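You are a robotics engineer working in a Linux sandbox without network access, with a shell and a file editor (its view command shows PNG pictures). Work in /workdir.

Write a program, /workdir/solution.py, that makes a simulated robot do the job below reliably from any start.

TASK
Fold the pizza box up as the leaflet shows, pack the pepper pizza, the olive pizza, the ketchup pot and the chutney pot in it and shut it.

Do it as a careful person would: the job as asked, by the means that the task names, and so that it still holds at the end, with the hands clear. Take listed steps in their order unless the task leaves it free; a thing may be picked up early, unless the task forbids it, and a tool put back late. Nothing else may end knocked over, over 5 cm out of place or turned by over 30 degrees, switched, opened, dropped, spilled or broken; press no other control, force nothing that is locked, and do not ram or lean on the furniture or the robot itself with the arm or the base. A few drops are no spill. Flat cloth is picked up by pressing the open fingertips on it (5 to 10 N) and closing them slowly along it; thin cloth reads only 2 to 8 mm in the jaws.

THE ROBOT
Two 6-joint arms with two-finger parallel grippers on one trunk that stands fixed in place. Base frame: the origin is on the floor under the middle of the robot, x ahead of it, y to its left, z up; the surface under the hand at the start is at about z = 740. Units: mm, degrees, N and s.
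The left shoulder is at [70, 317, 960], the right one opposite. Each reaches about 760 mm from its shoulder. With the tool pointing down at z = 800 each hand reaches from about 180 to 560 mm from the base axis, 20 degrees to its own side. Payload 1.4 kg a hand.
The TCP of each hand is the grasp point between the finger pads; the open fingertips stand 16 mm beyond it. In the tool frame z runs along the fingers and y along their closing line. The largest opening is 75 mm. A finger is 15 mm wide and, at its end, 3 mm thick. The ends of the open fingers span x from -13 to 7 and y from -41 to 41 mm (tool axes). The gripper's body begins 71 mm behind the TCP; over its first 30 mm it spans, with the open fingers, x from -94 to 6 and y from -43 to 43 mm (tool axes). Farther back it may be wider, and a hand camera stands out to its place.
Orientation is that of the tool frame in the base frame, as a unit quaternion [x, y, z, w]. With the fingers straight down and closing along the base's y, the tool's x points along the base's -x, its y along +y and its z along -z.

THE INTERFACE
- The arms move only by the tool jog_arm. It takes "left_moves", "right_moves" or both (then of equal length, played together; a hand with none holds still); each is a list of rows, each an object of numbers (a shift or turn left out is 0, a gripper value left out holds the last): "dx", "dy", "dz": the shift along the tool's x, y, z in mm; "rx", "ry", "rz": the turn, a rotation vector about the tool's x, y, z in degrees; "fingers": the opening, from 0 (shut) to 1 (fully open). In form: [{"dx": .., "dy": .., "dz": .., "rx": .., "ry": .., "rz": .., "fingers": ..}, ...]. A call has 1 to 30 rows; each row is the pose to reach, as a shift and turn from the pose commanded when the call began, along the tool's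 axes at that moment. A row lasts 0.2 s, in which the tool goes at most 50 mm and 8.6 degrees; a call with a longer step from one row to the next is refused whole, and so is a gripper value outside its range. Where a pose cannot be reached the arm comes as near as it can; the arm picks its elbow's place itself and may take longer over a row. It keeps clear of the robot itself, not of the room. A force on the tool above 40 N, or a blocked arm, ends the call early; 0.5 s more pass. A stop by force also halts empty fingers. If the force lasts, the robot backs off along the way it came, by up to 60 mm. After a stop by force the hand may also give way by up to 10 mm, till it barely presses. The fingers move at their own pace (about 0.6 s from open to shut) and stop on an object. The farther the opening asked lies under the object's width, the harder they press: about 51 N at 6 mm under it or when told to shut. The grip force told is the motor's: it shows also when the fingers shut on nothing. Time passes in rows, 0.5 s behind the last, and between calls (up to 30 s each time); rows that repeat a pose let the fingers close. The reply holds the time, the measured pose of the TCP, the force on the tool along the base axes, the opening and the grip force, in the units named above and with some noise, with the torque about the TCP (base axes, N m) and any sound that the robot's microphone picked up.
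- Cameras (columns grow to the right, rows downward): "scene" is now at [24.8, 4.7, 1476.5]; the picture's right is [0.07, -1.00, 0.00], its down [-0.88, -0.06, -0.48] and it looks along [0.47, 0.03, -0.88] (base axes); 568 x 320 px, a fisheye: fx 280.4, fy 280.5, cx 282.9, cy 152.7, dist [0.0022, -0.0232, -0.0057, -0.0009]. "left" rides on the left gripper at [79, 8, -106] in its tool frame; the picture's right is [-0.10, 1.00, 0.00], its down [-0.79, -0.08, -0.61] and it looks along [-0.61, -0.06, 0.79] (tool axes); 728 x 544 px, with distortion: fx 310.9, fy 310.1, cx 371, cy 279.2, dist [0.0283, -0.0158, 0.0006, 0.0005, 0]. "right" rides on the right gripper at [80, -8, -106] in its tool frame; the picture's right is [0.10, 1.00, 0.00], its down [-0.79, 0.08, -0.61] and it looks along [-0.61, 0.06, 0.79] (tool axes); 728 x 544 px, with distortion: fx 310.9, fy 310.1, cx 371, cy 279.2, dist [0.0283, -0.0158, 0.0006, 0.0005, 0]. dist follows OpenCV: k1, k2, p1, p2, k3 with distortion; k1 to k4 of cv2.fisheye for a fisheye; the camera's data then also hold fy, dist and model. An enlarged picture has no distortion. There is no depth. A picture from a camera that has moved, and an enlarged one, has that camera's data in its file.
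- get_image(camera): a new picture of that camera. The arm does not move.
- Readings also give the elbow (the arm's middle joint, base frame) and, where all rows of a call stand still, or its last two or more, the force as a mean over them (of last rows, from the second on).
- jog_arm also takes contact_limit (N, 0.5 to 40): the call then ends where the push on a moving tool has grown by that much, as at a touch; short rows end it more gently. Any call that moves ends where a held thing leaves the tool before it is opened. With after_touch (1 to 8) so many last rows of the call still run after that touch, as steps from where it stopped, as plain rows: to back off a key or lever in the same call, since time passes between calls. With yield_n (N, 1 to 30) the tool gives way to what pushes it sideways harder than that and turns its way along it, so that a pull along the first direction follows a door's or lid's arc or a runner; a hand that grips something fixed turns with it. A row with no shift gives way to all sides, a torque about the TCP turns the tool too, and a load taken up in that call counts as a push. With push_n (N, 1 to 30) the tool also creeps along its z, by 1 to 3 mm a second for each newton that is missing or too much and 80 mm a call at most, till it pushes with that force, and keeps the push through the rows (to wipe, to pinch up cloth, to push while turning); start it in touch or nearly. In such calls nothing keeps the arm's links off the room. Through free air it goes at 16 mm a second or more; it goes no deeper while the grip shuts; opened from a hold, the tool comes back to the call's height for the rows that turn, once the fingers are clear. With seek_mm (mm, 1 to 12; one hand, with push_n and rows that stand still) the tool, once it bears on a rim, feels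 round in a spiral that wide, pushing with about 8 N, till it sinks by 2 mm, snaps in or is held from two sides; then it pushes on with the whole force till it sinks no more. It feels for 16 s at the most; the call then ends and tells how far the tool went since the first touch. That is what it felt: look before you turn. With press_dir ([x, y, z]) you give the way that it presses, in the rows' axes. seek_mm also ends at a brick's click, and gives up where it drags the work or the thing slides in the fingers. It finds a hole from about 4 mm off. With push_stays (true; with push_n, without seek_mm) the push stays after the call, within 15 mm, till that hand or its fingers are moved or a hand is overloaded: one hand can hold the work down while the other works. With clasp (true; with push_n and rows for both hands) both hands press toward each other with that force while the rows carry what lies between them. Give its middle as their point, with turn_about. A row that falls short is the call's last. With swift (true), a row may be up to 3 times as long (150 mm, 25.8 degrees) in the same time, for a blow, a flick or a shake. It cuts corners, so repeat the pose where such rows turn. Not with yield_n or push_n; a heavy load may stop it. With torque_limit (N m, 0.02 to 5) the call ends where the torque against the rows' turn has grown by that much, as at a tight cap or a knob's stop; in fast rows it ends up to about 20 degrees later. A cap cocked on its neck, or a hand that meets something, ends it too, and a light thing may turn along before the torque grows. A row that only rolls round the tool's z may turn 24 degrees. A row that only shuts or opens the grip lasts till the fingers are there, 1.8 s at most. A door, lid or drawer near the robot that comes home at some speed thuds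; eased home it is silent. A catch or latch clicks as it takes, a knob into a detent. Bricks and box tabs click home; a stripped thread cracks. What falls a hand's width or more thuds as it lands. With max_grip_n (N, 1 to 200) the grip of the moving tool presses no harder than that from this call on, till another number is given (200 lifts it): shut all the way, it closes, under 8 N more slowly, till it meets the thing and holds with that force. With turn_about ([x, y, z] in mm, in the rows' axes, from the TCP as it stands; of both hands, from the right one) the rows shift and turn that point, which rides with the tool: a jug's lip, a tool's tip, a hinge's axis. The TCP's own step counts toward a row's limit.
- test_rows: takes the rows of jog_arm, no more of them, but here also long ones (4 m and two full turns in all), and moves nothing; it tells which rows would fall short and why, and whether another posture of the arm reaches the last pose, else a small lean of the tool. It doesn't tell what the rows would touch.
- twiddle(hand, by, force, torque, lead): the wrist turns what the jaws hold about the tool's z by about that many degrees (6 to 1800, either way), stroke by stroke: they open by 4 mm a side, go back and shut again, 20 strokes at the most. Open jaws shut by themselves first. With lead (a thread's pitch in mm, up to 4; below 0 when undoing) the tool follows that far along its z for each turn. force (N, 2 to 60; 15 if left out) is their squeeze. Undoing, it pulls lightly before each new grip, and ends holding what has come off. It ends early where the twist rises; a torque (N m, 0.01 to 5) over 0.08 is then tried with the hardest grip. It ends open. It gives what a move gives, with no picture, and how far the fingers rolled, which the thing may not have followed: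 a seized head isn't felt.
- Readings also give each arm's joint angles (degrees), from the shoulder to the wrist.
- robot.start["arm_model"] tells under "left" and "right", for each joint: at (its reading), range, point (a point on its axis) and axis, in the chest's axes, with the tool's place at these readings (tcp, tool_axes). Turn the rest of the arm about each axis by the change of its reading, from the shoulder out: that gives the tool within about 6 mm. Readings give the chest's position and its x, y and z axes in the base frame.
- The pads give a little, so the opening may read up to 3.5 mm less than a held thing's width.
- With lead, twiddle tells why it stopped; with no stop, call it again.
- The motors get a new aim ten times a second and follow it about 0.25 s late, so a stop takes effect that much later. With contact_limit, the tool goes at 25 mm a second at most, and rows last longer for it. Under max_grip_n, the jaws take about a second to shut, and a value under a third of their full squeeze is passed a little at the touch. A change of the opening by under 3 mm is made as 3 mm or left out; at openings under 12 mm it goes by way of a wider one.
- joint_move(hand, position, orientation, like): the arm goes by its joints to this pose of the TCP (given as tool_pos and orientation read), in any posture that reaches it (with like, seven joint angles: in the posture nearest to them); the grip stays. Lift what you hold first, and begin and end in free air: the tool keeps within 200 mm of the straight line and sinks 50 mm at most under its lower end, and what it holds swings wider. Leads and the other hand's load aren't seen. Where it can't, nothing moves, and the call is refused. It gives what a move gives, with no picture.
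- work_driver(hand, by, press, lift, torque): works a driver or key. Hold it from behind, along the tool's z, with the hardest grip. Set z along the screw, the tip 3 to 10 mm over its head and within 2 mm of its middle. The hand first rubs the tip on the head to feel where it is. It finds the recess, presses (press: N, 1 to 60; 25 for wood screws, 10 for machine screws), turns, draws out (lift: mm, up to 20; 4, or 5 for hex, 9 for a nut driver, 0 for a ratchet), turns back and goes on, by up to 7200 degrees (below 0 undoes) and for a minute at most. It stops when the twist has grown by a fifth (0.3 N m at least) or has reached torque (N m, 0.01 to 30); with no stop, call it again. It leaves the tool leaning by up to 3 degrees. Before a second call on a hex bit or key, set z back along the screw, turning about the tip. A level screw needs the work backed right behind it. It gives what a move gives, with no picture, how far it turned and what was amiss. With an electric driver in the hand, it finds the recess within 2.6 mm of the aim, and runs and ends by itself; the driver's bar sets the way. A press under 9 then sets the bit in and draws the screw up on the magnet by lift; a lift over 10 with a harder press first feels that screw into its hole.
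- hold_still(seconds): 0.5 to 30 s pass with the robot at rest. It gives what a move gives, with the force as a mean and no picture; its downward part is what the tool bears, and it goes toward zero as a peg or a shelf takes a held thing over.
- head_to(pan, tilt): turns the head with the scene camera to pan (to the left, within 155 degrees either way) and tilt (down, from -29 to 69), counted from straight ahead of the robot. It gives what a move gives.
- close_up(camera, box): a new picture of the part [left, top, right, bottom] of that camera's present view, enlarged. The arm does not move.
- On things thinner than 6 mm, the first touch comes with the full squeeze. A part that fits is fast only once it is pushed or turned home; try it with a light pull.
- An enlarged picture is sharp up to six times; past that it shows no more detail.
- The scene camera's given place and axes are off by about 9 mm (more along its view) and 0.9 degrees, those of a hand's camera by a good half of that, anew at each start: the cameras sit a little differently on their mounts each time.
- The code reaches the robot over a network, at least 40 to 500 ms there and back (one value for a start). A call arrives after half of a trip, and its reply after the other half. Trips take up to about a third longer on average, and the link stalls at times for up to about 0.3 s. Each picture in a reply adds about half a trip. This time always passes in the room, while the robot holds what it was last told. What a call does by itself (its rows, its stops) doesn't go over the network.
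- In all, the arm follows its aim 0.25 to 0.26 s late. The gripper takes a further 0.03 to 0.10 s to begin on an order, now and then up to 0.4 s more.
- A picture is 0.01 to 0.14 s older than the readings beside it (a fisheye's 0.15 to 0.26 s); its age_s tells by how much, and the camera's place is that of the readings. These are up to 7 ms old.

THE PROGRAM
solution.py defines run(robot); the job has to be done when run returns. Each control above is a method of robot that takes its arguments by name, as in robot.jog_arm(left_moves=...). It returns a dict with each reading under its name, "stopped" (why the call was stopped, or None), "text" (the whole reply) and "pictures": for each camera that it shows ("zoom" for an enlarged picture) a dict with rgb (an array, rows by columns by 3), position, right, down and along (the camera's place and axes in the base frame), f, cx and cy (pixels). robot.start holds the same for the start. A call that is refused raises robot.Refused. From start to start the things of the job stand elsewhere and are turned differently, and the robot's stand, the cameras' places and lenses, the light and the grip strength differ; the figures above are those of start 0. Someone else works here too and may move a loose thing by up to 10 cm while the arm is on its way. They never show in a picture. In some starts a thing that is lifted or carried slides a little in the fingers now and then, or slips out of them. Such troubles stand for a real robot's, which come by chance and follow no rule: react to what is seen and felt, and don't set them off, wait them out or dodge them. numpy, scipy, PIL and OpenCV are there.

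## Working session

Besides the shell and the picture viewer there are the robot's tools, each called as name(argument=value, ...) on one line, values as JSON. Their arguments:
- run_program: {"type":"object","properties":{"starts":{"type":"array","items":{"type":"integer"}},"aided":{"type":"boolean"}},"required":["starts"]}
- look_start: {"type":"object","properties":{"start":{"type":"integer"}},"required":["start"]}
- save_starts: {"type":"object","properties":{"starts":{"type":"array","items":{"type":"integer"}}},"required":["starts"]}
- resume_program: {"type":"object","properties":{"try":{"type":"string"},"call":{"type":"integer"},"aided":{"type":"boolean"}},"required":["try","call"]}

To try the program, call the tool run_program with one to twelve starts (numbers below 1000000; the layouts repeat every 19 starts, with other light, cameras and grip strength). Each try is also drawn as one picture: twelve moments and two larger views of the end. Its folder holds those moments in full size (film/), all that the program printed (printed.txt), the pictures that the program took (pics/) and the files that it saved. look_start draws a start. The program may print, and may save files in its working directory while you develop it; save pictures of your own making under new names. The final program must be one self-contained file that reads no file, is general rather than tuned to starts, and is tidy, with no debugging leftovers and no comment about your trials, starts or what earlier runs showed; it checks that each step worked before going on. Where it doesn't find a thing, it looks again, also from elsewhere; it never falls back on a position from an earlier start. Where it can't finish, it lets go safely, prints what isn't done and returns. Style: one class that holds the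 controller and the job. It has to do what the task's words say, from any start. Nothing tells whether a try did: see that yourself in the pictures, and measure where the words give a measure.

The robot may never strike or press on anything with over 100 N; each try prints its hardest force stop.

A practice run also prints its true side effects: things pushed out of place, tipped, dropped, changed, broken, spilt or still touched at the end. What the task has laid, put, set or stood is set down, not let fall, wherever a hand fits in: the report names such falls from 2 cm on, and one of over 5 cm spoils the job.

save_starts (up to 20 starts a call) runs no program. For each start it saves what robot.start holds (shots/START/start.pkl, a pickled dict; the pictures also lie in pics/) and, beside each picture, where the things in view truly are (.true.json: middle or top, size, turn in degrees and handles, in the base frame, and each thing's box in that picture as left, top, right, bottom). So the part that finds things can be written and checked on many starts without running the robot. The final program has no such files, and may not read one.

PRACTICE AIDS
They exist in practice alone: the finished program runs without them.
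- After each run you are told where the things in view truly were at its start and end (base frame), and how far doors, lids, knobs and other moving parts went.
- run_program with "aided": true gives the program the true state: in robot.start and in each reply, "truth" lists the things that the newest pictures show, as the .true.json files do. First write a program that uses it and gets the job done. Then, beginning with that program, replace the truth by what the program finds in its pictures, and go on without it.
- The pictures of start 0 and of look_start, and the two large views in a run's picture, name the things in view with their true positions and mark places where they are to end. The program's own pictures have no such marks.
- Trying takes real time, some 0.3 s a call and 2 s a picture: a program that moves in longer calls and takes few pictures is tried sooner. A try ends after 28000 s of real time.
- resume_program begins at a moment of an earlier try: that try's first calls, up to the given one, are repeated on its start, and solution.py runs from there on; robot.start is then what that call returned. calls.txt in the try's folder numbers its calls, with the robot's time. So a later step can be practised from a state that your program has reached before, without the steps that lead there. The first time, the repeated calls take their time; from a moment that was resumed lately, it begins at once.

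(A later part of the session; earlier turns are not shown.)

```bash
cd /workdir; cp -r src src_ctx13; cat src/b_arm.py
```

```text
    # ---------------------------------------------------------------- kinematics

    @staticmethod
    def chain(hand, q):
        """The TCP, the tool's axes, and the shoulder, elbow, wrist and roll joints at the joint angles q."""
        s = MIRROR[hand]
        frame = about(2, s * q[..., 0])
        joints = [vec(60, -300 * s, 960) + 20 * frame[..., 0]]
        pitches = np.cumsum(q[..., 1:4], -1) - [0, ELBOW_BEND, 0]
        for i, length in enumerate((UPPER_ARM, FOREARM, WRIST)):
            link = frame @ about(1, pitches[..., i])
            joints.append(joints[-1] + length * link[..., 2])
        axes = link @ about(0, s * (q[..., 4] - 90)) @ about(2, s * q[..., 5])
        return joints[-1] + axes @ WRIST_TO_TCP, axes, joints

    @staticmethod
    def solve(hand, position, axes):
        """The joint angles for a pose of the TCP; out of reach, the arm is stretched toward it."""
        s = MIRROR[hand]
        w = position - axes @ WRIST_TO_TCP - vec(60, -300 * s, 960)
        swing = np.degrees(np.arctan2(w[..., 1], w[..., 0]))
        m = about(2, -swing) @ axes
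        pitch = np.degrees(np.arctan2(m[..., 0, 2], m[..., 2, 2])) % 360
        yaw = np.degrees(np.arcsin(np.clip(-m[..., 1, 2], -1, 1)))
        n = about(0, -yaw) @ about(1, -pitch) @ m
        roll = np.degrees(np.arctan2(n[..., 1, 0], n[..., 0, 0]))
        c, sn = cos_sin(pitch)
        r, z = np.hypot(w[..., 0], w[..., 1]) - 20 - WRIST * sn, w[..., 2] - WRIST * c
        bend = np.arccos(np.clip((r * r + z * z - UPPER_ARM ** 2 - FOREARM ** 2) / (2 * UPPER_ARM * FOREARM), -1, 1))
        shoulder = np.degrees(np.arctan2(r, z) - np.arctan2(FOREARM * np.sin(bend), UPPER_ARM + FOREARM * np.cos(bend)))
        elbow = np.degrees(bend) + ELBOW_BEND
        return np.stack([s * swing, shoulder, elbow, pitch - shoulder - elbow, 90 + s * yaw, s * roll], -1)

    def joint_margin(self, hand, q):
        q = q - self.offsets[hand]
        return np.minimum(q - JOINT_MIN, JOINT_MAX - q).min(-1)

    def read_pose(self, hand):
        return vec(*self.reading[hand + '_tool_pos']), Rotation.from_quat(self.reading[hand + '_orientation']).as_matrix()

    def joints(self, hand):
        """The true joint angles, by the readings and the calibration."""
        return self.solve(hand, *self.read_pose(hand)) + self.offsets[hand]

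    def aimed_joints(self, hand):
        return self.solve(hand, *self.aim[hand]) + self.offsets[hand] - self.trim[hand]

    def pose(self, hand):
        return self.chain(hand, self.joints(hand))[:2]

    def force(self, hand):
        return vec(*self.reading[hand + '_contact_force'])

    def spring(self, hand, q, point, force):
        """How far the soft joints must be aimed past q for a point of the tool to push with this force."""
        position, axes, _ = self.chain(hand, q + np.vstack([np.zeros(6), 0.01 * np.eye(6)]))
        moved = position + axes @ point
        torque = (moved[1:] - moved[0]) @ force / np.radians(0.01) / 1000
        return np.clip(np.degrees(torque / STIFFNESS), -9.5, 9.5)

    # ---------------------------------------------------------------- motion

    def call(self, control, **arguments):
        reply = getattr(self.robot, control)(**arguments)
        if 'left_tool_pos' in reply:
            self.reading = reply
        self.heard += str(reply.get('heard', ''))
        return reply

    def play(self, paths, **options):
        """Plays rows of true joint angles and opening (7 numbers each), for one hand or for both together.
        Gives why it ended early, or None, and the number of rows that are done."""
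        count = max(len(path) for path in paths.values())
        for first in range(0, count, 30):
            moves, ends = {}, {}
            for hand, path in paths.items():
                rows = np.asarray(path)[np.minimum(np.arange(first, min(first + 30, count)), len(path) - 1)]
                position, axes, _ = self.chain(hand, rows[:, :6] - self.offsets[hand] + self.trim[hand])
                origin, frame = self.aim[hand]
                values = np.c_[(position - origin) @ frame, turn_vector(frame.T @ axes), np.clip(rows[:, 6] / OPEN, 0, 1)]
                moves[hand + '_moves'] = [dict(zip(('dx', 'dy', 'dz', 'rx', 'ry', 'rz', 'fingers'), row))
                                          for row in values.tolist()]
                ends[hand] = (position[-1], axes[-1]), rows[-1, 6]
                self.adrift[hand] |= np.diff(np.r_[self.opening[hand], rows[:, 6]]).max() > 0.5
            reply = self.call('jog_arm', **moves, **options)
            short = [f'{key}: {reply[key]}' for key in reply if 'hand out of reach' in key]
            stopped = reply['stopped'] or ''.join(short)
            for hand, (aim, opening) in ends.items():
                self.aim[hand] = self.read_pose(hand) if stopped else aim
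                self.opening[hand] = opening
                self.adrift[hand] |= bool(short)
            if stopped:
                row = re.search(r'row (\d+)', stopped)
                return stopped, first + (int(row[1]) if row else 0)
        return None, count

    def anchor(self, hand):
        """Makes sure of the commanded pose, from which the rows count: letting go of a thing shifts it."""
        if not self.adrift[hand]:
            return
        position, axes = self.read_pose(hand)
        try:
            self.call('joint_move', hand=hand, position=position.tolist(), like=self.reading[hand + '_joint angles'],
                      orientation=Rotation.from_matrix(axes).as_quat().tolist())
            self.adrift[hand], self.aim[hand] = False, (position, axes)
        except self.robot.Refused:
            pass

    def rows_through(self, hand, waypoints, step=45.0, spin=8.0):
        """Rows from the present aim through the waypoints, straight in the joints between them."""
        rows = [np.r_[self.aimed_joints(hand), self.opening[hand]]]
        for waypoint in waypoints:
            for count in itertools.count(1):
                part = np.linspace(rows[-1], waypoint, count + 1)
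                position, axes, _ = self.chain(hand, part[:, :6])
                turns = np.linalg.norm(turn_vector(axes[:-1].transpose(0, 2, 1) @ axes[1:]), axis=1)
                if np.linalg.norm(np.diff(position, axis=0), axis=1).max() <= step and turns.max() <= spin:
                    break
            rows += list(part[1:])
        return rows[1:]

    def waypoint(self, hand, place, axes, opening=None, finger=0, force=(0, 0, 0)):
        """Joint angles and opening that put a fingertip (-1, 1, or 0 for between them) at a place, pushing."""
        opening = self.opening[hand] if opening is None else opening
        point = vec(0, finger * opening / 2, TIP)
        q = self.solve(hand, place - axes @ point, axes)
        return np.r_[q + self.spring(hand, q, point, vec(*force)), opening]

    def fingertip(self, hand, finger=0):
        position, axes = self.pose(hand)
        return position + axes @ vec(0, finger * self.reading[hand + '_grip_width'] / 2, TIP)

    def move(self, waypoints, step=12.0, rest=0, holding=False, **options):
        """Moves each hand through its waypoints; a stop by force is trouble. Tells whether a hold has lasted."""
        paths = {hand: self.rows_through(hand, points, step) for hand, points in waypoints.items()}
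        paths = {hand: path + path[-1:] * rest for hand, path in paths.items()}
        for _ in range(5):
            stopped, done = self.play(paths, **options)
            if not stopped or holding and 'left the tool' in stopped:
                return not stopped
            if 'left the tool' not in stopped and 'out of reach' not in stopped:
                break
            paths = {hand: self.rows_through(hand, path[done:] or path[-1:]) for hand, path in paths.items()}
        raise Trouble(f'the arm was stopped: {stopped}')

    def bear_down(self, hand, row, finger, force):
        """Trims the aim till the fingertip presses down with this force."""
        for _ in range(3):
            lacking = force - self.force(hand)[2]
            if abs(lacking) < 3.5:
                break
            self.trim[hand] = self.trim[hand] + self.spring(hand, row[:6], vec(0, finger * row[6] / 2, TIP), -np.clip(lacking, -10, 10) * Z)
            self.move({hand: [row]})

    def settle(self, hand, goal, step=20.0):
        """Goes to a waypoint in free air and trims the aim till the joints have got there."""
        self.anchor(hand)
        self.move({hand: [goal]}, step)
        for _ in range(6):
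            lacking = goal[:6] - self.joints(hand)
            self.trace(hand, lacking, self.chain(hand, goal[:6])[0] - self.pose(hand)[0])
            if np.linalg.norm(self.chain(hand, goal[:6])[0] - self.pose(hand)[0]) < 1.5 and abs(lacking).max() < 1.2:
                break
            self.trim[hand] = np.clip(self.trim[hand] + 0.8 * lacking, -3, 3)
            self.move({hand: [goal]})

    # ---------------------------------------------------------------- keeping clear

    @staticmethod
    def hand_balls(opening):
        fingers = FINGER_BALLS + [0, opening / 2, 0, 0]
        return np.vstack([fingers, fingers * [1, -1, 1, 1], HAND_BALLS])

    def arm_balls(self, hand, q, opening):
        """Middles and radii of balls that fill the hand and the arm."""
        position, axes, (shoulder, elbow, wrist, roll) = self.chain(hand, q)
        balls = self.hand_balls(opening)
        across = unit(np.cross(wrist - elbow, elbow - shoulder))
        knee = elbow + 58 * np.cross(across, wrist - elbow) / FOREARM + 14 * (wrist - elbow) / FOREARM
        links = [roll + 66 * np.cross(across, roll - wrist) / WRIST, (wrist + roll) / 2, wrist, 0.75 * wrist + 0.25 * knee,
                 (wrist + knee) / 2, 0.25 * wrist + 0.75 * knee, knee, elbow, (2 * elbow + shoulder) / 3, (elbow + 2 * shoulder) / 3]
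        middles = position[..., None, :] + balls[:, :3] @ np.swapaxes(axes, -1, -2)
        return np.concatenate([middles, np.stack(links, -2)], -2), np.r_[balls[:, 3], LINK_RADII]

    def room_distance(self, points):
        """Distance from the platform, the leaflet and whatever else stands on the table."""
        distance = box_distance(points, *PLATFORM)
        for origin, yaw, low, high, lean in self.obstacles.values():
            local = (points - origin) @ about(2, yaw)
            d = box_distance(local, low, high)
            if lean:
                c, s = cos_sin(lean)
                d = np.maximum(d, local[..., 2] * s - (local[..., 1] - low[1]) * c)
            distance = np.minimum(distance, d)
        return distance

    def things_distance(self, points, skip=(), things=None):
        """Distance from the tray, the pizzas and the pots."""
        distance = np.full(points.shape[:-1], 1e3)
        for name, pose in (self.things if things is None else things).items():
            if name not in skip:
                size = vec(*SIZES[name.split()[-1]])
                origin, frame = self.box_frame(pose)
                local = (points - origin) @ frame
                if name.endswith('pot'):
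                    local[..., 0], local[..., 1] = np.hypot(local[..., 0], local[..., 1]), 0
                distance = np.minimum(distance, box_distance(local, size * [-0.5, -0.5, 0], size * [0.5, 0.5, 1] + FLOOR * Z * (name != 'tray')))
        return distance

    def card_distance(self, points, angles, skip=()):
        """Distance of points in the box frame from the box's panels."""
        distance = np.full(points.shape[:-1], 1e3)
        for name, (axes, shift) in self.panel_frames(angles).items():
            if name not in skip:
                outline = np.array(PANELS[name][3])
                low, high = np.r_[outline.min(0), 0], np.r_[outline.max(0), CARD]
                distance = np.minimum(distance, box_distance((points - shift) @ axes, low, high))
        return distance

    @staticmethod
    def gap(first, second):
        """The least distance between two sets of balls."""
        a, ra, b, rb = (np.float32(part) for part in (*first, *second))
        squares = (a * a).sum(-1)[..., :, None] + (b * b).sum(-1)[..., None, :] - 2 * a @ np.swapaxes(b, -1, -2)
        return (np.sqrt(np.maximum(squares, 0)) - ra[:, None] - rb).min((-1, -2))

    def clearance(self, hand, q, opening):
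        """How far the arm stays from everything at these joint angles, beyond what the other arm needs."""
        middles, radii = self.arm_balls(hand, q, opening)
        other = self.arm_balls(OTHER[hand], self.joints(OTHER[hand]), self.opening[OTHER[hand]])
        distance = np.minimum(self.room_distance(middles), np.minimum(self.things_distance(middles), middles[..., 2] - TABLE) - 12)
        if self.box is None:
            distance = np.minimum(distance, middles[..., 2] - TABLE - 100)
        else:
            distance = np.minimum(distance, self.card_distance(self.in_box(middles), self.angles) - 12)
        return np.minimum((distance - radii).min(-1), self.gap((middles, radii), other) - 25)

    def route(self, hand, goal, opening):
        """Waypoints through free air to the goal's joint angles."""
        ends = np.array([self.aimed_joints(hand), goal])
        width = max(opening, self.opening[hand])
        at_ends = self.clearance(hand, ends, width)
        places = self.chain(hand, ends)[0]
        even = np.linspace(0, 1, 10)[1:]
        shares = np.array([even ** 1.7, even, even, 1 - (1 - even) ** 1.7])[..., None]

        def shortfalls(vias):
            corners = np.concatenate([np.tile(ends[0], (len(vias), 1, 1)), vias, np.tile(goal, (len(vias), 1, 1))], 1)
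            steps = np.diff(corners, axis=1)
            q = corners[:, :-1, None] + steps[:, :, None] * shares
            away = np.linalg.norm(self.chain(hand, q)[0][..., None, :] - places, axis=-1)
            wanted = np.minimum((at_ends - 3 + 0.2 * away).min(-1), 30)
            return np.maximum(wanted - self.clearance(hand, q, width), 0), np.linalg.norm(steps, axis=-1)

        best = ends[0] + (goal - ends[0]) * vec(0.2, 0.5, 0.8)[:, None]
        if shortfalls(best[None])[0].max() == 0:
            return [goal]
        for number in range(24):
            noise = self.random.normal(size=(30, 3, 6)) + self.random.normal(size=(30, 1, 6))
            vias = best + noise * [8, 10, 12, 14, 10, 10] * self.random.uniform(0.1, 1.3, (30, 1, 1))
            vias[0], vias[1:8, :, 1] = best, vias[1:8, :, 1] - (15 if number == 0 else 0)
            vias = np.clip(vias, JOINT_MIN + self.offsets[hand] + 4, JOINT_MAX + self.offsets[hand] - 4)
            lacking, lengths = shortfalls(vias)
            worst = lacking.max((1, 2))
            chosen = np.argmin(30 * worst + (lacking.mean(2) * lengths).sum(1) + lengths.sum(1))
            best = vias[chosen]
            if worst[chosen] < number / 4:
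                break
        if worst[chosen] > 20:
            raise Trouble(f'no free way for the {hand} arm')
        return list(best) + [goal]

    def travel(self, hand, goal, rest=0):
        """Goes through free air to a waypoint."""
        self.trim[hand] = np.zeros(6)
        self.anchor(hand)
        self.move({hand: [np.r_[q, goal[6]] for q in self.route(hand, goal[:6], goal[6])]}, 45, rest)

    def park(self, *hands):
        for hand in hands:
            if abs(self.aimed_joints(hand) - PARKED).max() > 8:
                self.travel(hand, np.r_[PARKED, OPEN])

    # ---------------------------------------------------------------- the box's shape

    def box_frame(self, box=None):
        """The origin and axes of a pose on the table: x, y, turn and, where a hand has seen it so, height."""
        box = self.box if box is None else box
        return np.concatenate([box[..., :2], TABLE + box[..., 3:].sum(-1, keepdims=True)], -1), about(2, box[..., 2])

    def in_box(self, points):
        origin, axes = self.box_frame()
        return (points - origin) @ axes

    def in_room(self, points):
        origin, axes = self.box_frame()
        return origin + np.asarray(points, float) @ axes.T

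    @staticmethod
    def panel_frames(angles):
        """For each panel, the turn and shift that take it from the flat blank to its folded place."""
        shape = np.shape(angles['lid'])
        frames = {'base': (np.tile(np.eye(3), shape + (1, 1)), np.zeros(shape + (3,)))}
        for name, (parent, crease, axis, _) in PANELS.items():
            if parent:
                axes, shift = frames[parent]
                pivot, fold = vec(*crease, CARD / 2), about(abs(axis).argmax(), axis.sum() * angles[name])
                frames[name] = axes @ fold, shift + apply(axes, pivot - fold @ pivot)
        return frames

    @staticmethod
    def border_points(spacing=5.0):
        """Points round all panels of the flat blank: their panels, places and outward directions, and the panels
        whose creases they lie on (0 at a cut edge)."""
        borders = []
        loops = [(number, panel[3], 1) for number, panel in enumerate(PANELS.values())] + [(0, SLOT, -1), (0, mirrored(SLOT), -1)]
        for number, outline, sign in loops:
            for a, b in zip(np.array(outline), np.roll(outline, -1, 0)):
                count = max(1, int(np.linalg.norm(b - a) / spacing))
                points = a + (b - a) * (np.arange(count)[:, None] + 0.5) / count
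                normal = sign * unit(b - a)[::-1] * [1, -1]
                creases = np.max([inside(panel[3], points + 0.7 * normal) * (other != number) * max(other, number)
                                  for other, panel in enumerate(PANELS.values())], 0)
                borders += [(number, np.r_[point, CARD / 2], np.r_[normal, 0], crease) for point, crease in zip(points, creases)]
        return [np.array(column) for column in zip(*borders)]
```

```bash
cd /workdir; cat src/d_plan.py src/e_fold.py
```

```text
    # ---------------------------------------------------------------- choosing hands and postures

    @staticmethod
    def tool_axes(push, back=0.0, lean=0.0, flip=1):
        """Fingers down and closing along the way of the push; leaning back from that way, and sideways."""
        upright = np.stack([np.cross(flip * push, -Z), flip * push, -Z], 1)
        return turn(back * np.cross(push, Z)) @ upright @ about(1, lean)

    @staticmethod
    def option(axes, places, opening, finger=0, cost=0.0, **more):
        """One way to do a step: the places that a fingertip passes in the box frame, with the tool's axes."""
        places = np.array(places, float)
        axes = np.broadcast_to(axes, (len(places), 3, 3))
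        return dict(axes=axes, tcp=places - axes @ vec(0, finger * opening / 2, TIP), opening=opening,
                    finger=finger, cost=cost, **more)

    def clear_of_card(self, options, angles, skip, wanted=8.0):
        """The options in which the hand keeps off the panels that it isn't meant to touch."""
        balls = self.hand_balls(options[0]['opening'])
        middles = np.array([o['tcp'][:, None] + balls[:, :3] @ o['axes'].transpose(0, 2, 1) for o in options])
        distance = (self.card_distance(middles, angles, skip) - balls[:, 3]).min((1, 2))
        return [dict(o, cost=o['cost'] + max(wanted - d, 0) / wanted) for o, d in zip(options, distance) if d > 0]

    @staticmethod
    def tightness(room, least, ample):
        """The cost of having little room."""
        return np.where(room > least, 5 * np.maximum((ample - room) / (ample - least), 0) ** 3, np.inf)

    def rate(self, hand, options, boxes, avoid=None):
        """The cost of each option for a hand, with the box at each of these places; and the joint angles."""
        origin, frame = self.box_frame(boxes)
        frame = frame[:, None, None]
        tcp = origin[:, None, None] + apply(frame, [o['tcp'] for o in options])
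        q = self.solve(hand, tcp, frame @ np.array([o['axes'] for o in options]))
        margin = self.joint_margin(hand, q).min(-1)
        usable = (margin > 1) & (abs(np.diff(q[..., 5])).max(-1, initial=0) < 150)
        middles, radii = self.arm_balls(hand, q[usable], options[0]['opening'])
        room = np.full(margin.shape, -1.0)
        avoid = self.loose_things() if avoid is None else avoid
        near = self.things_distance(middles, [name for name in self.things if name not in avoid]) + 8
        guarded = box_distance(self.arm_balls(hand, q[usable] - self.offsets[hand], options[0]['opening'])[0], *PLATFORM) - 14
        room[usable] = (np.minimum(self.room_distance(middles), np.minimum(near, guarded)) - radii).min((-1, -2))
        cost = [o['cost'] for o in options] + self.tightness(margin, 1, 15) + self.tightness(room, 4, 26)
        if 'foot' in options[0]:
            feet = origin[:, None] + apply(frame[:, 0], [o['foot'] for o in options])
            cost = cost + self.tightness(self.table_room(feet), 6, 25)
        return cost, q

    def choose(self, works, holds, boxes, fares, hands=HANDS):
        """The cheapest place for the box, with an option for the working hand and one for the other."""
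        best = (np.inf, self.box, None, None)
        for hand in hands:
            work_cost, work_q = self.rate(hand, works, boxes)
            order = np.argsort(work_cost.min(1) + fares)[:np.isfinite(work_cost.min(1)).sum()]
            if len(order) == 0:
                continue
            order = order[np.unique(np.int32(np.linspace(0, 1, 90) ** 2 * (len(order) - 1)))]
            if holds is None:
                n, i = order[0], work_cost[order[0]].argmin()
                best = min(best, (fares[n] + work_cost[n, i], boxes[n], dict(works[i], hand=hand), None), key=lambda plan: plan[0])
                continue
            hold_cost, hold_q = self.rate(OTHER[hand], holds, boxes[order])
            bound = work_cost[order].min(1) + hold_cost.min(1) + fares[order]
            for m in np.argsort(bound):
                if bound[m] >= best[0]:
                    break
                n = order[m]
                i, j = (np.argsort(cost)[:min(most, np.isfinite(cost).sum())] for cost, most in ((work_cost[n], 24), (hold_cost[m], 70)))
                gap = self.gap(self.arm_balls(hand, work_q[n, i][:, None, works[0].get('alone', 0):], works[0]['opening']),
                               self.arm_balls(OTHER[hand], hold_q[m, j][None, :, -1:], holds[0]['opening'])).min(-1)
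                total = fares[n] + work_cost[n, i][:, None] + hold_cost[m, j] + self.tightness(gap, 18, 60)
                a, b = np.unravel_index(total.argmin(), total.shape)
                if total[a, b] < best[0]:
                    best = (total[a, b], boxes[n], dict(works[i[a]], hand=hand), dict(holds[j[b]], hand=OTHER[hand]))
        return best

    def hold_options(self, spots, angles):
        """Ways to press the base on the table with the shut fingers."""
        options = []
        tilts = [(0, 0)] + list(itertools.product((20, 36), range(0, 360, 45)))
        for spot, (tilt, toward), roll in itertools.product(spots, tilts, range(0, 360, 60)):
            axes = turn(tilt * vec(*cos_sin(toward), 0)) @ about(2, roll) @ np.diag([-1.0, 1, -1])
            options.append(self.option(axes, [vec(*spot[:2], CARD + 60), vec(*spot[:2], CARD)], 0, cost=spot[2] + (tilt / 50) ** 2, spot=vec(*spot[:2], CARD), foot=vec(*spot[:2], 0)))
        return self.clear_of_card(options, angles, ['base'] + [name for name in angles if self.lies_flat(name, angles)])

    def lies_flat(self, name, angles):
        return name == 'base' or (abs(angles[name]) < 8 and self.lies_flat(PANELS[name][0], angles))

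    # ---------------------------------------------------------------- strokes

    def on_panel(self, name, point, **changes):
        """Where a point of the flat blank lies in the box frame, with some creases at other angles."""
        angles = dict(self.angles, **{key.replace('_', ' '): value for key, value in changes.items()})
        axes, shift = self.panel_frames(angles)[name]
        return shift + axes @ vec(*point)

    def stroke(self, way, place, force=(0, 0, 0), opening=None, axes=None):
        """The waypoint for the working fingertip of an option at a place in the box frame, or in the option's own."""
        origin, frame = self.box_frame(way.get('frame'))
        return self.waypoint(way['hand'], origin + frame @ place, frame @ (way['axes'][0] if axes is None else axes),
                             way['opening'] if opening is None else opening, way['finger'], frame @ vec(*force))

    def felt(self, way):
        """Where the working fingertip is, in the box frame."""
        origin, frame = self.box_frame(way.get('frame'))
        return (self.fingertip(way['hand'], way['finger']) - origin) @ frame

    def press(self, hold, brace=0.0):
        """Presses the base on the table, bracing it against a push from its front."""
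        hand, spot = hold['hand'], hold['spot']
        self.settle(hand, self.stroke(hold, spot + 10 * Z))
        self.move({hand: [self.stroke(hold, spot - 3 * Z)]}, 5)
        spot = self.felt(hold)
        force = vec(0, -brace, -24)
        self.move({hand: [self.stroke(hold, spot, share * force) for share in (0.33, 0.67, 1)]}, 8)
        self.bear_down(hand, self.stroke(hold, spot, force), 0, 23)
        self.st('hold', hand)

    def let_up(self, hold):
        spot = self.felt(hold)
        self.move({hold['hand']: [self.stroke(hold, spot, -6 * Z), self.stroke(hold, spot + 8 * Z), self.stroke(hold, spot + 68 * Z)]}, 20)

    def ear_pose(self, ear, flip, lean, angle, side):
        """The place between the fingertips and the tool's axes that hold an ear at these angles of its own and of its side."""
        sign, end = SIDES[ear.split()[0]], 1 if 'back' in ear else -1
        axes, shift = self.panel_frames({**self.angles, ear: angle, PANELS[ear][0]: side})[ear]
        grasp = np.stack([flip * end * Y, np.cross(-sign * X, flip * end * Y), -sign * X], 1) @ about(1, -flip * lean)
        return shift + axes @ vec(sign * 131, end * (93.1 + 40 - lean / 8), CARD / 2), axes @ grasp

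    def ear_options(self, ear):
        """Ways to take an ear from above and turn it in, all the way or a part of it."""
        options, start = [], self.angles[ear]
        grasps = [(1, 0), (1, 14), (1, 28), (-1, -24), (-1, -12), (-1, 0), (-1, 12), (-1, 24)]
        for (flip, lean), askew, (most, cost) in itertools.product(grasps, (0, 24), ((145, 0), (132, 0.6), (100, 2.8), (80, 3.2))):
            if most > 100 or start < 30:
                above = self.ear_pose(ear, flip, lean, start, 86)[0] + 50 * Z
                places, axes = zip(*[self.ear_pose(ear, flip, lean, angle, 86) for angle in np.linspace(start + askew, most, 5)])
                options.append(self.option(np.array([axes[0], *axes]), [above, *places], 44, cost=cost + (lean / 40) ** 2 + askew / 80,
                                           flip=flip, lean=lean, most=most, askew=askew))
        return options

    def fold_ear(self, way, ear):
        hand, side, most = way['hand'], self.angles[PANELS[ear][0]], way['most']

        def hold(angle, side, opening, height=0.0, askew=0.0):
            place = self.ear_pose(ear, way['flip'], way['lean'], angle, side)[0]
            axes = self.ear_pose(ear, way['flip'], way['lean'], angle + askew, side)[1]
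            return self.stroke(way, place + height * Z, opening=opening, axes=axes)

        start, upright = self.angles[ear], np.clip(side, 84, 88)
        self.settle(hand, hold(start, side, 44, 30, way['askew']))
        self.move({hand: [hold(start, side, 44, 0, way['askew']), hold(start, side, 16, 0, way['askew']),
                          hold(start + way['askew'], upright, 0)]}, 10, rest=4, max_grip_n=25)
        self.st('grip', hand)
        start += way['askew']
        self.doubts[ear] = 30
        for part in np.array_split(np.linspace(start, most, 24), 3):
            self.move({hand: [hold(angle, upright, 0) for angle in part]}, 12)
            self.st(f'ear {part[-1]:.0f}', hand)
        self.snap()
        self.call('hold_still', seconds=12 if most > 100 else 5)
        rest = 0.62 * most
        self.expect(20, **{ear: 0.6 * most - 2})
        self.doubts[PANELS[ear][0]] = 0 if self.locked else 6
        self.move({hand: [hold(angle, upright, 0) for angle in np.linspace(most, rest, 10)] + [hold(rest, upright, 30)] * 3 + [hold(rest, upright, 30, 55)]}, 15)
        self.st('rest', hand)

    def front_options(self):
        """Ways to raise the front wall with one finger and to fold its inner wall over with the other."""
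        path = [(-210, 60, 32), (-199, 0, 10), (-199, 0, 32), (-115, 70, 32), (-180, 30, 40), (-112, 50, 40), (-112, 32, 23), (-122, 12, 0), (-122, 75, 0)]
        return [self.option([self.tool_axes(Y, back, lean, flip) for _, _, back in path], [(x, y, z) for y, z, _ in path], OPEN, -flip,
                            (lean / 35) ** 2 + abs(x) / 100, x=x, lean=lean, flip=flip)
                for x, lean, flip in itertools.product((-20, 0, 20), (-26, -13, 0, 13, 26), (1, -1))]

    def lift_front(self, way, push):
        """Bends the flat front wall up a little by its edge, then gets a fingertip under it and swings it up."""
        hand, low = way['hand'], 5 * abs(cos_sin(way['lean'])[1])

        def hook(back, angle, radius, push=0.0, lift=0.0, height=0.0):
            c, s = cos_sin(angle)
            place = vec(way['x'], -96.6 - radius * c, radius * s + low + height)
            return self.stroke(way, place, (0, push * c + lift * s, lift * c - push * s), axes=self.tool_axes(Y, back, way['lean'], way['flip']))

        def meet_edge(back, push):
            self.settle(hand, hook(back, 0, 114, height=8))
            self.move({hand: [hook(back, 0, 111, height=-3)]}, 4)
            ground = self.felt(way)[2] - low - 1
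            self.move({hand: [hook(back, 0, 102.7, share * push, -3, ground) for share in (0, 0.3, 0.6, 0.8, 1, 1)]}, 6)
            self.st('edge', hand, way['finger'])

        if self.on_panel('inner wall', (0, -199, 0))[2] < 7:
            meet_edge(10, push)
            self.move({hand: [hook(10, angle, 102.7 - angle / 10, push * (1 - angle / 120), 3) for angle in np.linspace(3, 33, 8)]}, 10)
            self.st('up', hand, way['finger'])
            self.move({hand: [hook(10, 16, 102, 8), hook(10, 6, 103, 2), hook(10, 7, 118)]}, 12)
        meet_edge(32, 10)
        for stages in (((4, 100, 10, 3), (20, 96, 10, 3)), ((20, 96, 10, 3), (45, 80, 4, 3)), ((45, 80, 4, 3), (76, 72, 1, 3))):
            self.move({hand: [hook(32, *stage) for stage in np.linspace(*stages, 6)]}, 8)
            self.st(f'lift {stages[1][0]}', hand, way['finger'])
        self.move({hand: [hook(32, angle, radius) for angle, radius in ((60, 76), (45, 80), (28, 88), (26, 130), (50, 150))]}, 14)
        self.st('rest', hand, way['finger'])

    def astride(self, way, y, z, back, opening=OPEN, push=0.0, load=(0, 0, 0), asked=None):
        """The waypoint with the outer fingertip at a place by the front wall and pushing, the inner one bearing a load."""
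        row = self.stroke(way, vec(way['x'], y, z), push * Y, opening, self.tool_axes(Y, back, way['lean'], way['flip']))
        row[:6] += self.spring(way['hand'], row[:6], vec(0, -way['finger'] * opening / 2, TIP), self.box_frame()[1] @ vec(*load))
        return np.r_[row[:6], opening if asked is None else asked]

    def fold_inner_wall(self, way):
        """Pushes the front wall upright and folds the inner wall over the ears. The wall top has to give first, which
        takes a short lever; a long one then does the rest gently, so that the ears stay where they are."""
        hand, wall, bent = way['hand'], self.angles['front wall'], self.angles['wall top'] + self.angles['inner wall']

        def over(bend, back, radius, gap, force, wall=90, off=0):
            upright, place = (self.on_panel('inner wall', (0, -153.3 - radius, -off), front_wall=angle, wall_top=min(bend, 90),
                                            inner_wall=max(bend - 90, 0)) for angle in (90, wall))
            (c, s), (ahead, down) = cos_sin(back), cos_sin(bend)
            opening = max((upright[1] + 98.1 + gap) / c, 14)
            return self.astride(way, place[1] - opening * c, place[2] - opening * s + 8 * abs(cos_sin(way['lean'])[1]), back, opening,
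                                2 * (gap == 0), (0, force * max(ahead, 0), -force * down))

        def push_up(radius):
            self.settle(hand, over(bent, 40, radius, 10, 0, max(wall - 16, 12), 2))
            self.move({hand: [over(bent, 40, radius, 10, 0, angle, 2) for angle in np.linspace(wall - 10, 90, 12)]}, 8)
            self.st('wall', hand, -way['finger'])

        def fold(stages):
            for stage in stages:
                self.move({hand: [over(*stage)]}, 6, rest=1, max_grip_n=200)
                self.st(f'over {stage[0]}', hand, -way['finger'])

        def behind(angle):
            _, y, z = self.on_panel('front wall', (0, -152, -1), front_wall=angle)
            height = min(z - 4, 16)
            return self.astride(way, y + height / 4, min(z - height + max(angle - 70, 0) / 2, 45), 14, push=2 + angle / 30)

        if bent < 56:
            _, y, z = self.on_panel('inner wall', (0, -199.3, 0))
            self.move({hand: [self.astride(way, min(y, -150) - 45, height, 40, 14) for height in (z + 30, z - 25)]}, 20)
            if bent < 28:
                push_up(17)
                fold([(18, 40, 17, 10, 11), (32, 40, 17, 9, 13), (46, 40, 18, 9, 12), (60, 39, 19, 9, 10), (72, 36, 20, 9, 8)])
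                wall, bent = 52, 32
                self.move({hand: [over(bend, 40, 19, 10, 0) for bend in (55, 40)] + [over(bent, 40, 19, 10, 0, angle, 6) for angle in (80, 60, 40)]}, 10)
                self.st('back', hand, -way['finger'])
            push_up(30)
            stages = [(36, 40, 30, 9, 6), (48, 40, 30, 9, 8), (62, 38, 30, 9, 7), (76, 33, 30, 8, 6), (90, 24, 31, 5, 6)]
            fold([stage for stage in stages if stage[0] > bent])
        else:
            _, y, z = self.on_panel('front wall', (0, -152, -1))
            self.move({hand: [self.astride(way, y - 12, 100, 14)]}, 20)
            self.settle(hand, self.astride(way, y - 12, z + 15, 14))
            self.move({hand: [self.astride(way, y - 12, max(z - 16, 1), 14)]}, 10)
            self.move({hand: [behind(angle) for angle in np.linspace(wall, 90, 12)]}, 8)
            self.move({hand: [self.astride(way, -98.1, 44, back, push=5) for back in (20, 27, 34, 40)]}, 8)
            fold([(54, 40, 30, 0, 0), (72, 33, 31, 0, 3), (90, 24, 31, 0, 6)])
        fold([(110, 15, 32, 0, 8), (125, 11, 34, 0, 6), (140, 7, 36, 0, 4), (150, 3, 39, 0, 3)])

    def seat_tabs(self, way):
        """Pinches the double wall flat and draws it down, till its tabs click into their slots."""
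        hand = way['hand']
        for height in (15, 13, 11):
            self.move({hand: [self.astride(way, -98.1, height, 0, 28, 3)]}, 6, max_grip_n=200)
            self.move({hand: [self.astride(way, -98.1, height, 0, 12, 3, asked=0)]}, 4, rest=6)
            self.st('pinch', hand, way['finger'])
            if self.reading[hand + '_grip_width'] < 12:
                for grip in (20, 12, 5):
                    self.move({hand: [self.astride(way, -98.1, 10, 0, 10, load=-20 * Z, asked=0)]}, 4, rest=6, max_grip_n=grip)
                    self.st(f'eased {grip}', hand, way['finger'])
            if 'click' in self.heard:
                break
        top = self.felt(dict(way, finger=0))[1] - 1.5
        self.move({hand: [self.astride(way, -98.1 - gap, 14, 0, 10 + 2 * gap) for gap in (5, 10, 20, 32)] + [self.astride(way, -130, 80, 0, 74)]}, 15, max_grip_n=200)
        self.st('rest', hand, way['finger'])
        if 'click' not in self.heard:
            self.settle(hand, self.astride(way, top, 66, 0, 3))
            self.move({hand: [self.astride(way, top, 53, 0, 3, load=-force * Z) for force in (0, 10, 20)]}, 4, rest=3)
            self.st('top', hand)
            self.move({hand: [self.astride(way, top, height, 0, 3) for height in (56, 90)]}, 15)
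```

```bash
cd /workdir; cat src/f_straddle.py src/c4_box.py
```

```text
    # ---------------------------------------------------------------- folding a panel with one hand

    def straddle_options(self, name):
        """Ways to fold a panel with one hand: one finger pins its parent down, the other takes its edge."""
        hinge, push, width, shifts = self.crease_of(name)
        options = []
        for shift, lean, flip in itertools.product(shifts, (-26, -13, 0, 13), (1, -1)):
            middle = hinge + shift * np.cross(push, Z)
            near, far = middle + (OPEN - 6 - width) * push, middle + (width + 6) * push
            axes = [self.tool_axes(push, -tilt, lean, flip) for tilt in (0, 0, 20, TILT + 3, TILT)]
            options.append(self.option(axes, [near + 65 * Z, near, near, near, far], OPEN, flip, (lean / 25) ** 2,
                                       foot=middle + 15 * push, hinge=middle, push=push, width=width, lean=lean, flip=flip))
        family = [other for other in self.angles if name in (other, PANELS[other][0])]
        return self.clear_of_card(options, self.angles, family + [other for other in PANELS if self.lies_flat(other, self.angles)]) or options

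    @staticmethod
    def crease_of(name):
        """A flat panel's crease, the way from its edge to the crease, its width and places along it."""
        if name == 'flap':
            return vec(0, 329.5, CARD / 2), -Y, 41.9, (-45, 0, 45)
        sign = SIDES[name.split()[0]]
        if name.endswith('wing'):
            return vec(sign * 97.1, 252, CARD / 2), -sign * X, 42.2, (-32, 0, 32)
        return vec(sign * 101.6, 0, CARD / 2), -sign * X, 49.9, (-60, -30, 0, 30, 60)

    def span(self, width, foothold, depth, angle):
        """The tool's tilt and opening at which the outer finger holds a panel at this angle, its edge so deep in the jaws."""
        c, s = cos_sin(angle)
        ahead, up = foothold + width * c + CARD / 2 * s, width * s - CARD / 2 * c - CARD / 2
        tilt = min(np.degrees(np.arctan2(up, ahead) - np.arcsin(min(depth / np.hypot(ahead, up), 1))), TILT)
        if angle - tilt < 90 and angle < 90 + TILT:
            return tilt, np.dot((ahead, up), cos_sin(tilt))
        radius = min(foothold * cos_sin(TILT)[1] + CARD, width - 12)
        ahead, up = foothold + radius * c + CARD / 2 * s, radius * s - CARD / 2 * c - CARD / 2
        return np.degrees(np.arctan2(up, ahead)), np.hypot(ahead, up)

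    def straddle(self, way, angle, goal):
        """One stroke that bends a panel on from this angle. Gives the angle at which it should come to rest."""
        hand, flip, push, width = way['hand'], way['flip'], way['push'], way['width']
        frame = self.box_frame(way['frame'])[1]
        c, s = cos_sin(angle)
        for foothold in np.arange(width + 7, 0, -0.5):
            depth = min(width * s, max(width - foothold * cos_sin(TILT)[1], 12))
            if self.span(width, foothold, depth, angle)[1] < OPEN - 6:
                break
        foot = way['hinge'] + foothold * push + (CARD / 2 + 6 * abs(cos_sin(way['lean'])[1])) * Z

        def pose(place, tilt, opening, press, lift, asked):
            axes = self.tool_axes(push, -tilt, way['lean'], flip)
            row = self.stroke(way, place, -press * Z, opening, axes)
            q = self.stroke(way, place, opening=opening, axes=axes)[:6]
            row[:6] += self.spring(hand, q, vec(0, -flip * opening / 2, TIP), frame @ axes @ (-lift * Z))
            return np.r_[row[:6], asked]

        tilt, opening = self.span(width, foothold, depth, angle)
        lift = -3 if angle < 6 else 0
        self.settle(hand, pose(foot + 8 * Z, tilt, OPEN, 0, 0, OPEN))
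        self.move({hand: [pose(foot - 3 * Z, tilt, OPEN, 0, 0, OPEN)]}, 4)
        foot = self.felt(way)
        trim = self.trim[hand]
        self.move({hand: [pose(foot, tilt, OPEN, press, lift, OPEN) for press in (10, 24)]}, 6)
        self.bear_down(hand, pose(foot, tilt, OPEN, 24, lift, OPEN), flip, 22)
        squeeze = np.interp(angle, [4, 20], [20, 12])
        self.move({hand: [pose(foot, tilt, opening, 26, lift, opening - 8)]}, 6, rest=3, max_grip_n=squeeze)
        self.st(f'squeeze{squeeze:.0f} a{angle:.0f} d{foothold:.0f} h{depth:.0f} t{tilt:.0f} w{opening:.0f}', hand, flip)
        slack = self.reading[hand + '_grip_width'] - opening
        reached, steep, held = angle, 0.0, True
        limit = min(goal, 134 if angle > 31 else 52 + 0.8 * angle)
        while reached < limit and held:
            rows = []
            for _ in range(4 if reached < 8 else 3):
                reached = min(reached + 4 + reached / 30, limit)
                tilt, opening = self.span(width, foothold, depth, reached)
                steep = np.clip((reached - tilt - 25) / 25, 0, 1)
                opening += slack * (1 - steep)
                rows.append(pose(foot, tilt, opening, 26, 3 * (1 - steep), opening - 8 + 6.5 * steep))
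                if np.dot((foothold, 0) + width * vec(*cos_sin(reached)), cos_sin(tilt)) < 2:
                    limit = reached
                if reached == limit:
                    break
            held = self.move({hand: rows}, 6, holding=steep < 0.9, max_grip_n=(squeeze if reached < 25 else 12) + 5 * steep)
            self.st(f'to {reached:.0f} t{tilt:.0f} w{opening:.0f}', hand, flip)
            held &= self.reading[hand + '_grip_width'] < opening + 4.5 and (depth > 10 or self.reading[hand + '_gripper_force'] > 1.5)
            lacking = np.clip(self.force(hand)[2], 20, 26) - self.force(hand)[2]
            self.trim[hand] = self.trim[hand] + self.spring(hand, rows[-1][:6], TIP * Z, -np.clip(lacking, -6, 6) * Z) * [1, 1, 1, 0, 0, 0]
        if held and goal > reached > 130 and foothold > 0.72 * width:
            self.trim[hand] = trim
            return 0.67 * self.press_over(way, np.r_[(foot - (foot - way['hinge']) @ push * push)], tilt, goal) - 8
        foot, opening, tilt = np.r_[self.felt(way)[:2], foot[2]], self.reading[hand + '_grip_width'], max(tilt, 25 * steep)
        if held or depth > 10:
            stages = (min(opening + 8, OPEN), 20), ((opening + OPEN) / 2, 15), (OPEN, 10)
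            self.move({hand: [pose(foot, tilt, wider, press, 0, wider) for wider, press in stages]}, 8, max_grip_n=200)
            opening = OPEN
        self.trim[hand] = trim
        self.move({hand: [pose(foot + height * Z, tilt, wider, 0, 0, wider) for height, wider in ((8, opening), (25, OPEN))]}, 14, rest=2, max_grip_n=200)
        self.st('rest', hand, flip)
        return max(0.58 * (reached - 13), angle)

    def press_over(self, way, crease, tilt, goal):
        """Presses an overhanging panel down with the outer finger, as the hand comes upright. Gives the angle that it reached."""
        hand, push, outer = way['hand'], way['push'], dict(way, finger=-way['flip'])

        def bent():
            offset = self.felt(outer) - crease
            return np.degrees(np.arctan2(offset[2], -offset @ push)), np.hypot(offset @ push, offset[2])

        def pose(angle, tilt, force):
            c, s = cos_sin(angle)
            return self.stroke(outer, crease + radius * (s * Z - c * push), 8 * push * min(force / 15, 1) - force * Z, self.opening[hand],
                               self.tool_axes(push, -tilt, way['lean'], way['flip']))

        start, radius = bent()
        stages = [(start, tilt, 19), (start + 4, 22, 19), (start + 10, 4, 19), (goal, -6, 16), (goal, -6, 21), (goal, -6, 26), (goal, -6, 31)]
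        for first, last in zip(stages, stages[1:]):
            self.move({hand: [pose(*stage) for stage in np.linspace(first, last, 5)[1:]]}, 6, max_grip_n=200)
            self.st(f'over {last[1]} {last[2]} felt {bent()[0]:.0f} r{bent()[1]:.0f} from {start:.0f} r{radius:.0f}', hand, -way['flip'])
            if last[1] < 10 and (bent()[0] > goal or self.force(hand)[2] > 28):
                break
        reached = bent()[0]
        self.call('hold_still', seconds=10); self.st('dwell', hand, -way['flip'])
        self.move({hand: [pose(*stage) for stage in np.linspace((145, 0, 0), (65, 0, 0), 6)]}, 8)
        self.move({hand: [self.stroke(outer, crease + height * Z - 18 * push, opening=OPEN, axes=self.tool_axes(push, -20, way['lean'], way['flip']))
                          for height in (radius + 10, 60)]}, 14, rest=2)
        self.st('rest', hand, -way['flip'])
        return reached

    # ---------------------------------------------------------------- seeing how far the box is folded

    def box_maps(self, view):
        """What speaks for card at each pixel of a view; and its blue, its paleness and which pixels count."""
        pale, _, bright = self.colours(view)
        dark = cv2.morphologyEx(np.uint8(bright < -1.1), cv2.MORPH_OPEN, np.ones((7, 7)))
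        seen = ~self.hidden(view) & (cv2.dilate(dark, np.ones((9, 9))) == 0)
        floor = self.table_room(self.on_table(view, self.pixels(view), 0)) < 8
        card = np.float32((np.clip(pale, 0.15, 0.75) - 0.45) / 0.6 * (seen & ~floor))
        blue = cv2.GaussianBlur(np.log(view['rgb'][..., 2] + np.float32(20)), (0, 0), 1.0)
        return cv2.resize(card, None, fx=0.5, fy=0.5, interpolation=cv2.INTER_AREA), np.float32(np.dstack([blue, np.clip(pale / 0.3 - 0.8, 0, 1), seen]))

    def placed_panels(self, view, states):
        """The panels' axes and shifts in the room, and the camera's place in their frames, for some states of the box:
        four numbers of its pose, two of a tilt that stands for the error of a hand's camera, and the creases' angles."""
        origin, frame = self.box_frame(states[:, :4])
        pivot, tilt = view['position'] + 140 * view['axes'][:, 2], turn(states[:, 4:6] @ np.eye(2, 3))
        origin, frame = pivot + apply(tilt, origin - pivot), tilt @ frame
        axes, shifts = (np.stack(part, 1) for part in zip(*self.panel_frames(dict(zip(self.angles, states[:, 6:].T))).values()))
        axes, shifts = frame[:, None] @ axes, origin[:, None] + apply(frame[:, None], shifts)
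        return axes, shifts, ((view['position'] - shifts)[..., None, :] @ axes)[..., 0, :]

    def edge_evidence(self, view, image, borders, states, width):
        """For each state of the box and each point of its borders: the point on the face that the camera sees, its pixel,
        the way across the edge there, how much it counts, how sure an edge lies within about a width, and how far off."""
        panel, places, outward, crease = borders
        axes, shifts, eyes = self.placed_panels(view, states)
        faces = places + CARD / 2 * Z * np.sign(eyes[:, panel, 2:] - CARD / 2)
        points, inner, ahead = (shifts[:, panel] + apply(axes[:, panel], faces + step) for step in (0, -outward, np.cross(Z, outward)))
        pixels, depth = self.project(view, points)
        along = self.project(view, ahead)[0] - pixels
        across = unit(along)[..., ::-1] * [1, -1]
        facing = ((pixels - self.project(view, inner)[0]) * across).sum(-1) * depth / view['f'][0]
        across *= np.sign(facing)[..., None]
        folded = np.where(crease > 0, 0.5 * np.clip((abs(states[:, 5 + crease]) - 8) / 20, 0, 1), 1)
        weight = folded * np.minimum(np.linalg.norm(along, axis=-1), 1.6) * np.clip(6 * abs(facing), 0.3, 1) * (depth > 40)
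        for number, outline in enumerate(self.outlines):
            local, eye = (points - shifts[:, number, None]) @ axes[:, number] - CARD / 2 * Z, eyes[:, number, None]
            crossing = local[..., :2] + (eye - local)[..., :2] * local[..., 2:] / (local[..., 2:] - eye[..., 2:] + 1e-6)
            weight *= ~((local[..., 2] * np.sign(eye[..., 2]) < -2) & ((crossing > outline.min(0)) & (crossing < outline.max(0))).all(-1))

        offsets = np.linspace(-1, 1, 17) * max(2.2 * width, 8)
        line = np.float32(np.clip(pixels[..., None, :] + offsets[:, None] * across[..., None, :], -9, 9999)).reshape(len(states), -1, 2)
        blue, pale, seen = np.moveaxis(cv2.remap(image, line, None, cv2.INTER_LINEAR).reshape(*weight.shape, -1, 3), -1, 0)
        step = np.log1p(np.maximum(abs(blue[..., :-2] - blue[..., 2:]) - 0.012, 0) / 0.03) / 2.5
        polarity = np.where((blue[..., :-2] < blue[..., 2:]) & (crease == 0)[:, None], 0.3, 1)
        support = step ** 2 * polarity * pale[..., :-2] * seen[..., :-2] * seen[..., 2:] * np.exp(-(offsets[1:-1] / width) ** 2 / 2)
        total = support.sum(-1) + 1e-6
        return points, across, weight * seen[..., 8], total / (total + 0.25), support @ offsets[1:-1] / total

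    def card_agreement(self, view, card, states):
        """How well the box's outline in each state covers what looks like card."""
        axes, shifts, eyes = self.placed_panels(view, states)
        covered = np.zeros((len(states),) + card.shape, np.uint8)
        for number, outline in enumerate(self.outlines):
            face = shifts[:, number] + CARD * axes[:, number, :, 2] * (eyes[:, number, 2:] > CARD / 2)
            pixels = self.project(view, face[:, None] + outline @ axes[:, number, :, :2].transpose(0, 2, 1))[0]
            for mask, polygon in zip(covered, np.int32(np.clip(4 * pixels - 2, -3e4, 3e4))):
                cv2.fillPoly(mask, [polygon], 1, shift=3)
        return np.array([cv2.sumElems(cv2.bitwise_and(card, card, mask=mask))[0] for mask in covered])

    def fit_box(self, view, doubts, doubt=11.0):
        """The pose and the angles of the box that agree best with a view. The doubts tell by how much the angles
        of some creases may have changed, the doubt how far the box may have moved."""
        card, image = self.box_maps(view)
        near = view['camera'] in HANDS
        expected = np.r_[self.box[:3], 0, 0, 0, list(self.angles.values())]
        spread = np.r_[doubt, doubt, min(doubt / 2.5, 20), (3, 1.2, 1.2) if near else (0.5, 0.1, 0.1), [max(doubts[name], 0.1) for name in self.angles]]
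        free = np.flatnonzero(spread > 0.4)
        lowest = [-60 if name.endswith('ear') else -3 for name in self.angles]
        states = self.random.normal(size=(48 + int(doubt ** 2 / 4), len(spread))) * np.r_[[0.5] * 3, [0] * 3, np.where(spread[6:] > 3, 1.1, 0)]
        states = expected + spread * states
        states[:, 6:] = np.clip(states[:, 6:], lowest, 135)
        states = np.vstack([expected, states[np.argsort(-self.card_agreement(view, card, states))[:47]]])
        borders = [column[::2] for column in self.borders]
        borders = [column[self.edge_evidence(view, image, borders, states[:24], 2)[2].any(0)] for column in borders]

        for width, keep in ((12, 48), (9, 48), (6, 48), (4, 14), (3, 14), (2.5, 5), (2, 5), (2, 1)):
            points, across, weight, sure, offset = self.edge_evidence(view, image, borders, states, width)
            scores = (weight * (sure - 0.2)).sum(1) - np.log1p(((states - expected) / spread) ** 2).sum(1)
            if keep < len(states):
                scores += self.card_agreement(view, card, states) / 25
            if keep == 1:
                break
            best = np.argsort(-scores)[:keep]
            states, across, weight, offset = states[best], across[best], (weight * sure)[best] / (2 + width) ** 2, offset[best]
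            probes = states[:, None] + np.vstack([0 * spread, 0.1 * np.eye(len(spread))[free]])
            axes, shifts, _ = self.placed_panels(view, probes.reshape(-1, len(spread)))
            pixels = self.project(view, shifts[:, borders[0]] + apply(axes[:, borders[0]], borders[1]))[0].reshape(keep, len(free) + 1, -1, 2)
            slopes = ((pixels[:, 1:] - pixels[:, :1]) * across[:, None]).sum(-1) / 0.1
            stiffness = 1 / (spread ** 2 + (states - expected) ** 2)[:, free]
            normal = slopes * weight[:, None] @ slopes.transpose(0, 2, 1) + np.eye(len(free)) * (stiffness + 0.003)[:, None]
            pull = apply(slopes, weight * offset) + stiffness * (expected - states)[:, free]
            states[:, free] += np.linalg.solve(normal, pull[..., None])[..., 0]
            states[:, 6:] = np.clip(states[:, 6:], lowest, 135)
        best = scores.argmax()
        return states[best, :4], dict(zip(self.angles, states[best, 6:])), (weight * sure)[best].sum() / (weight[best].sum() + 1) * 100
```

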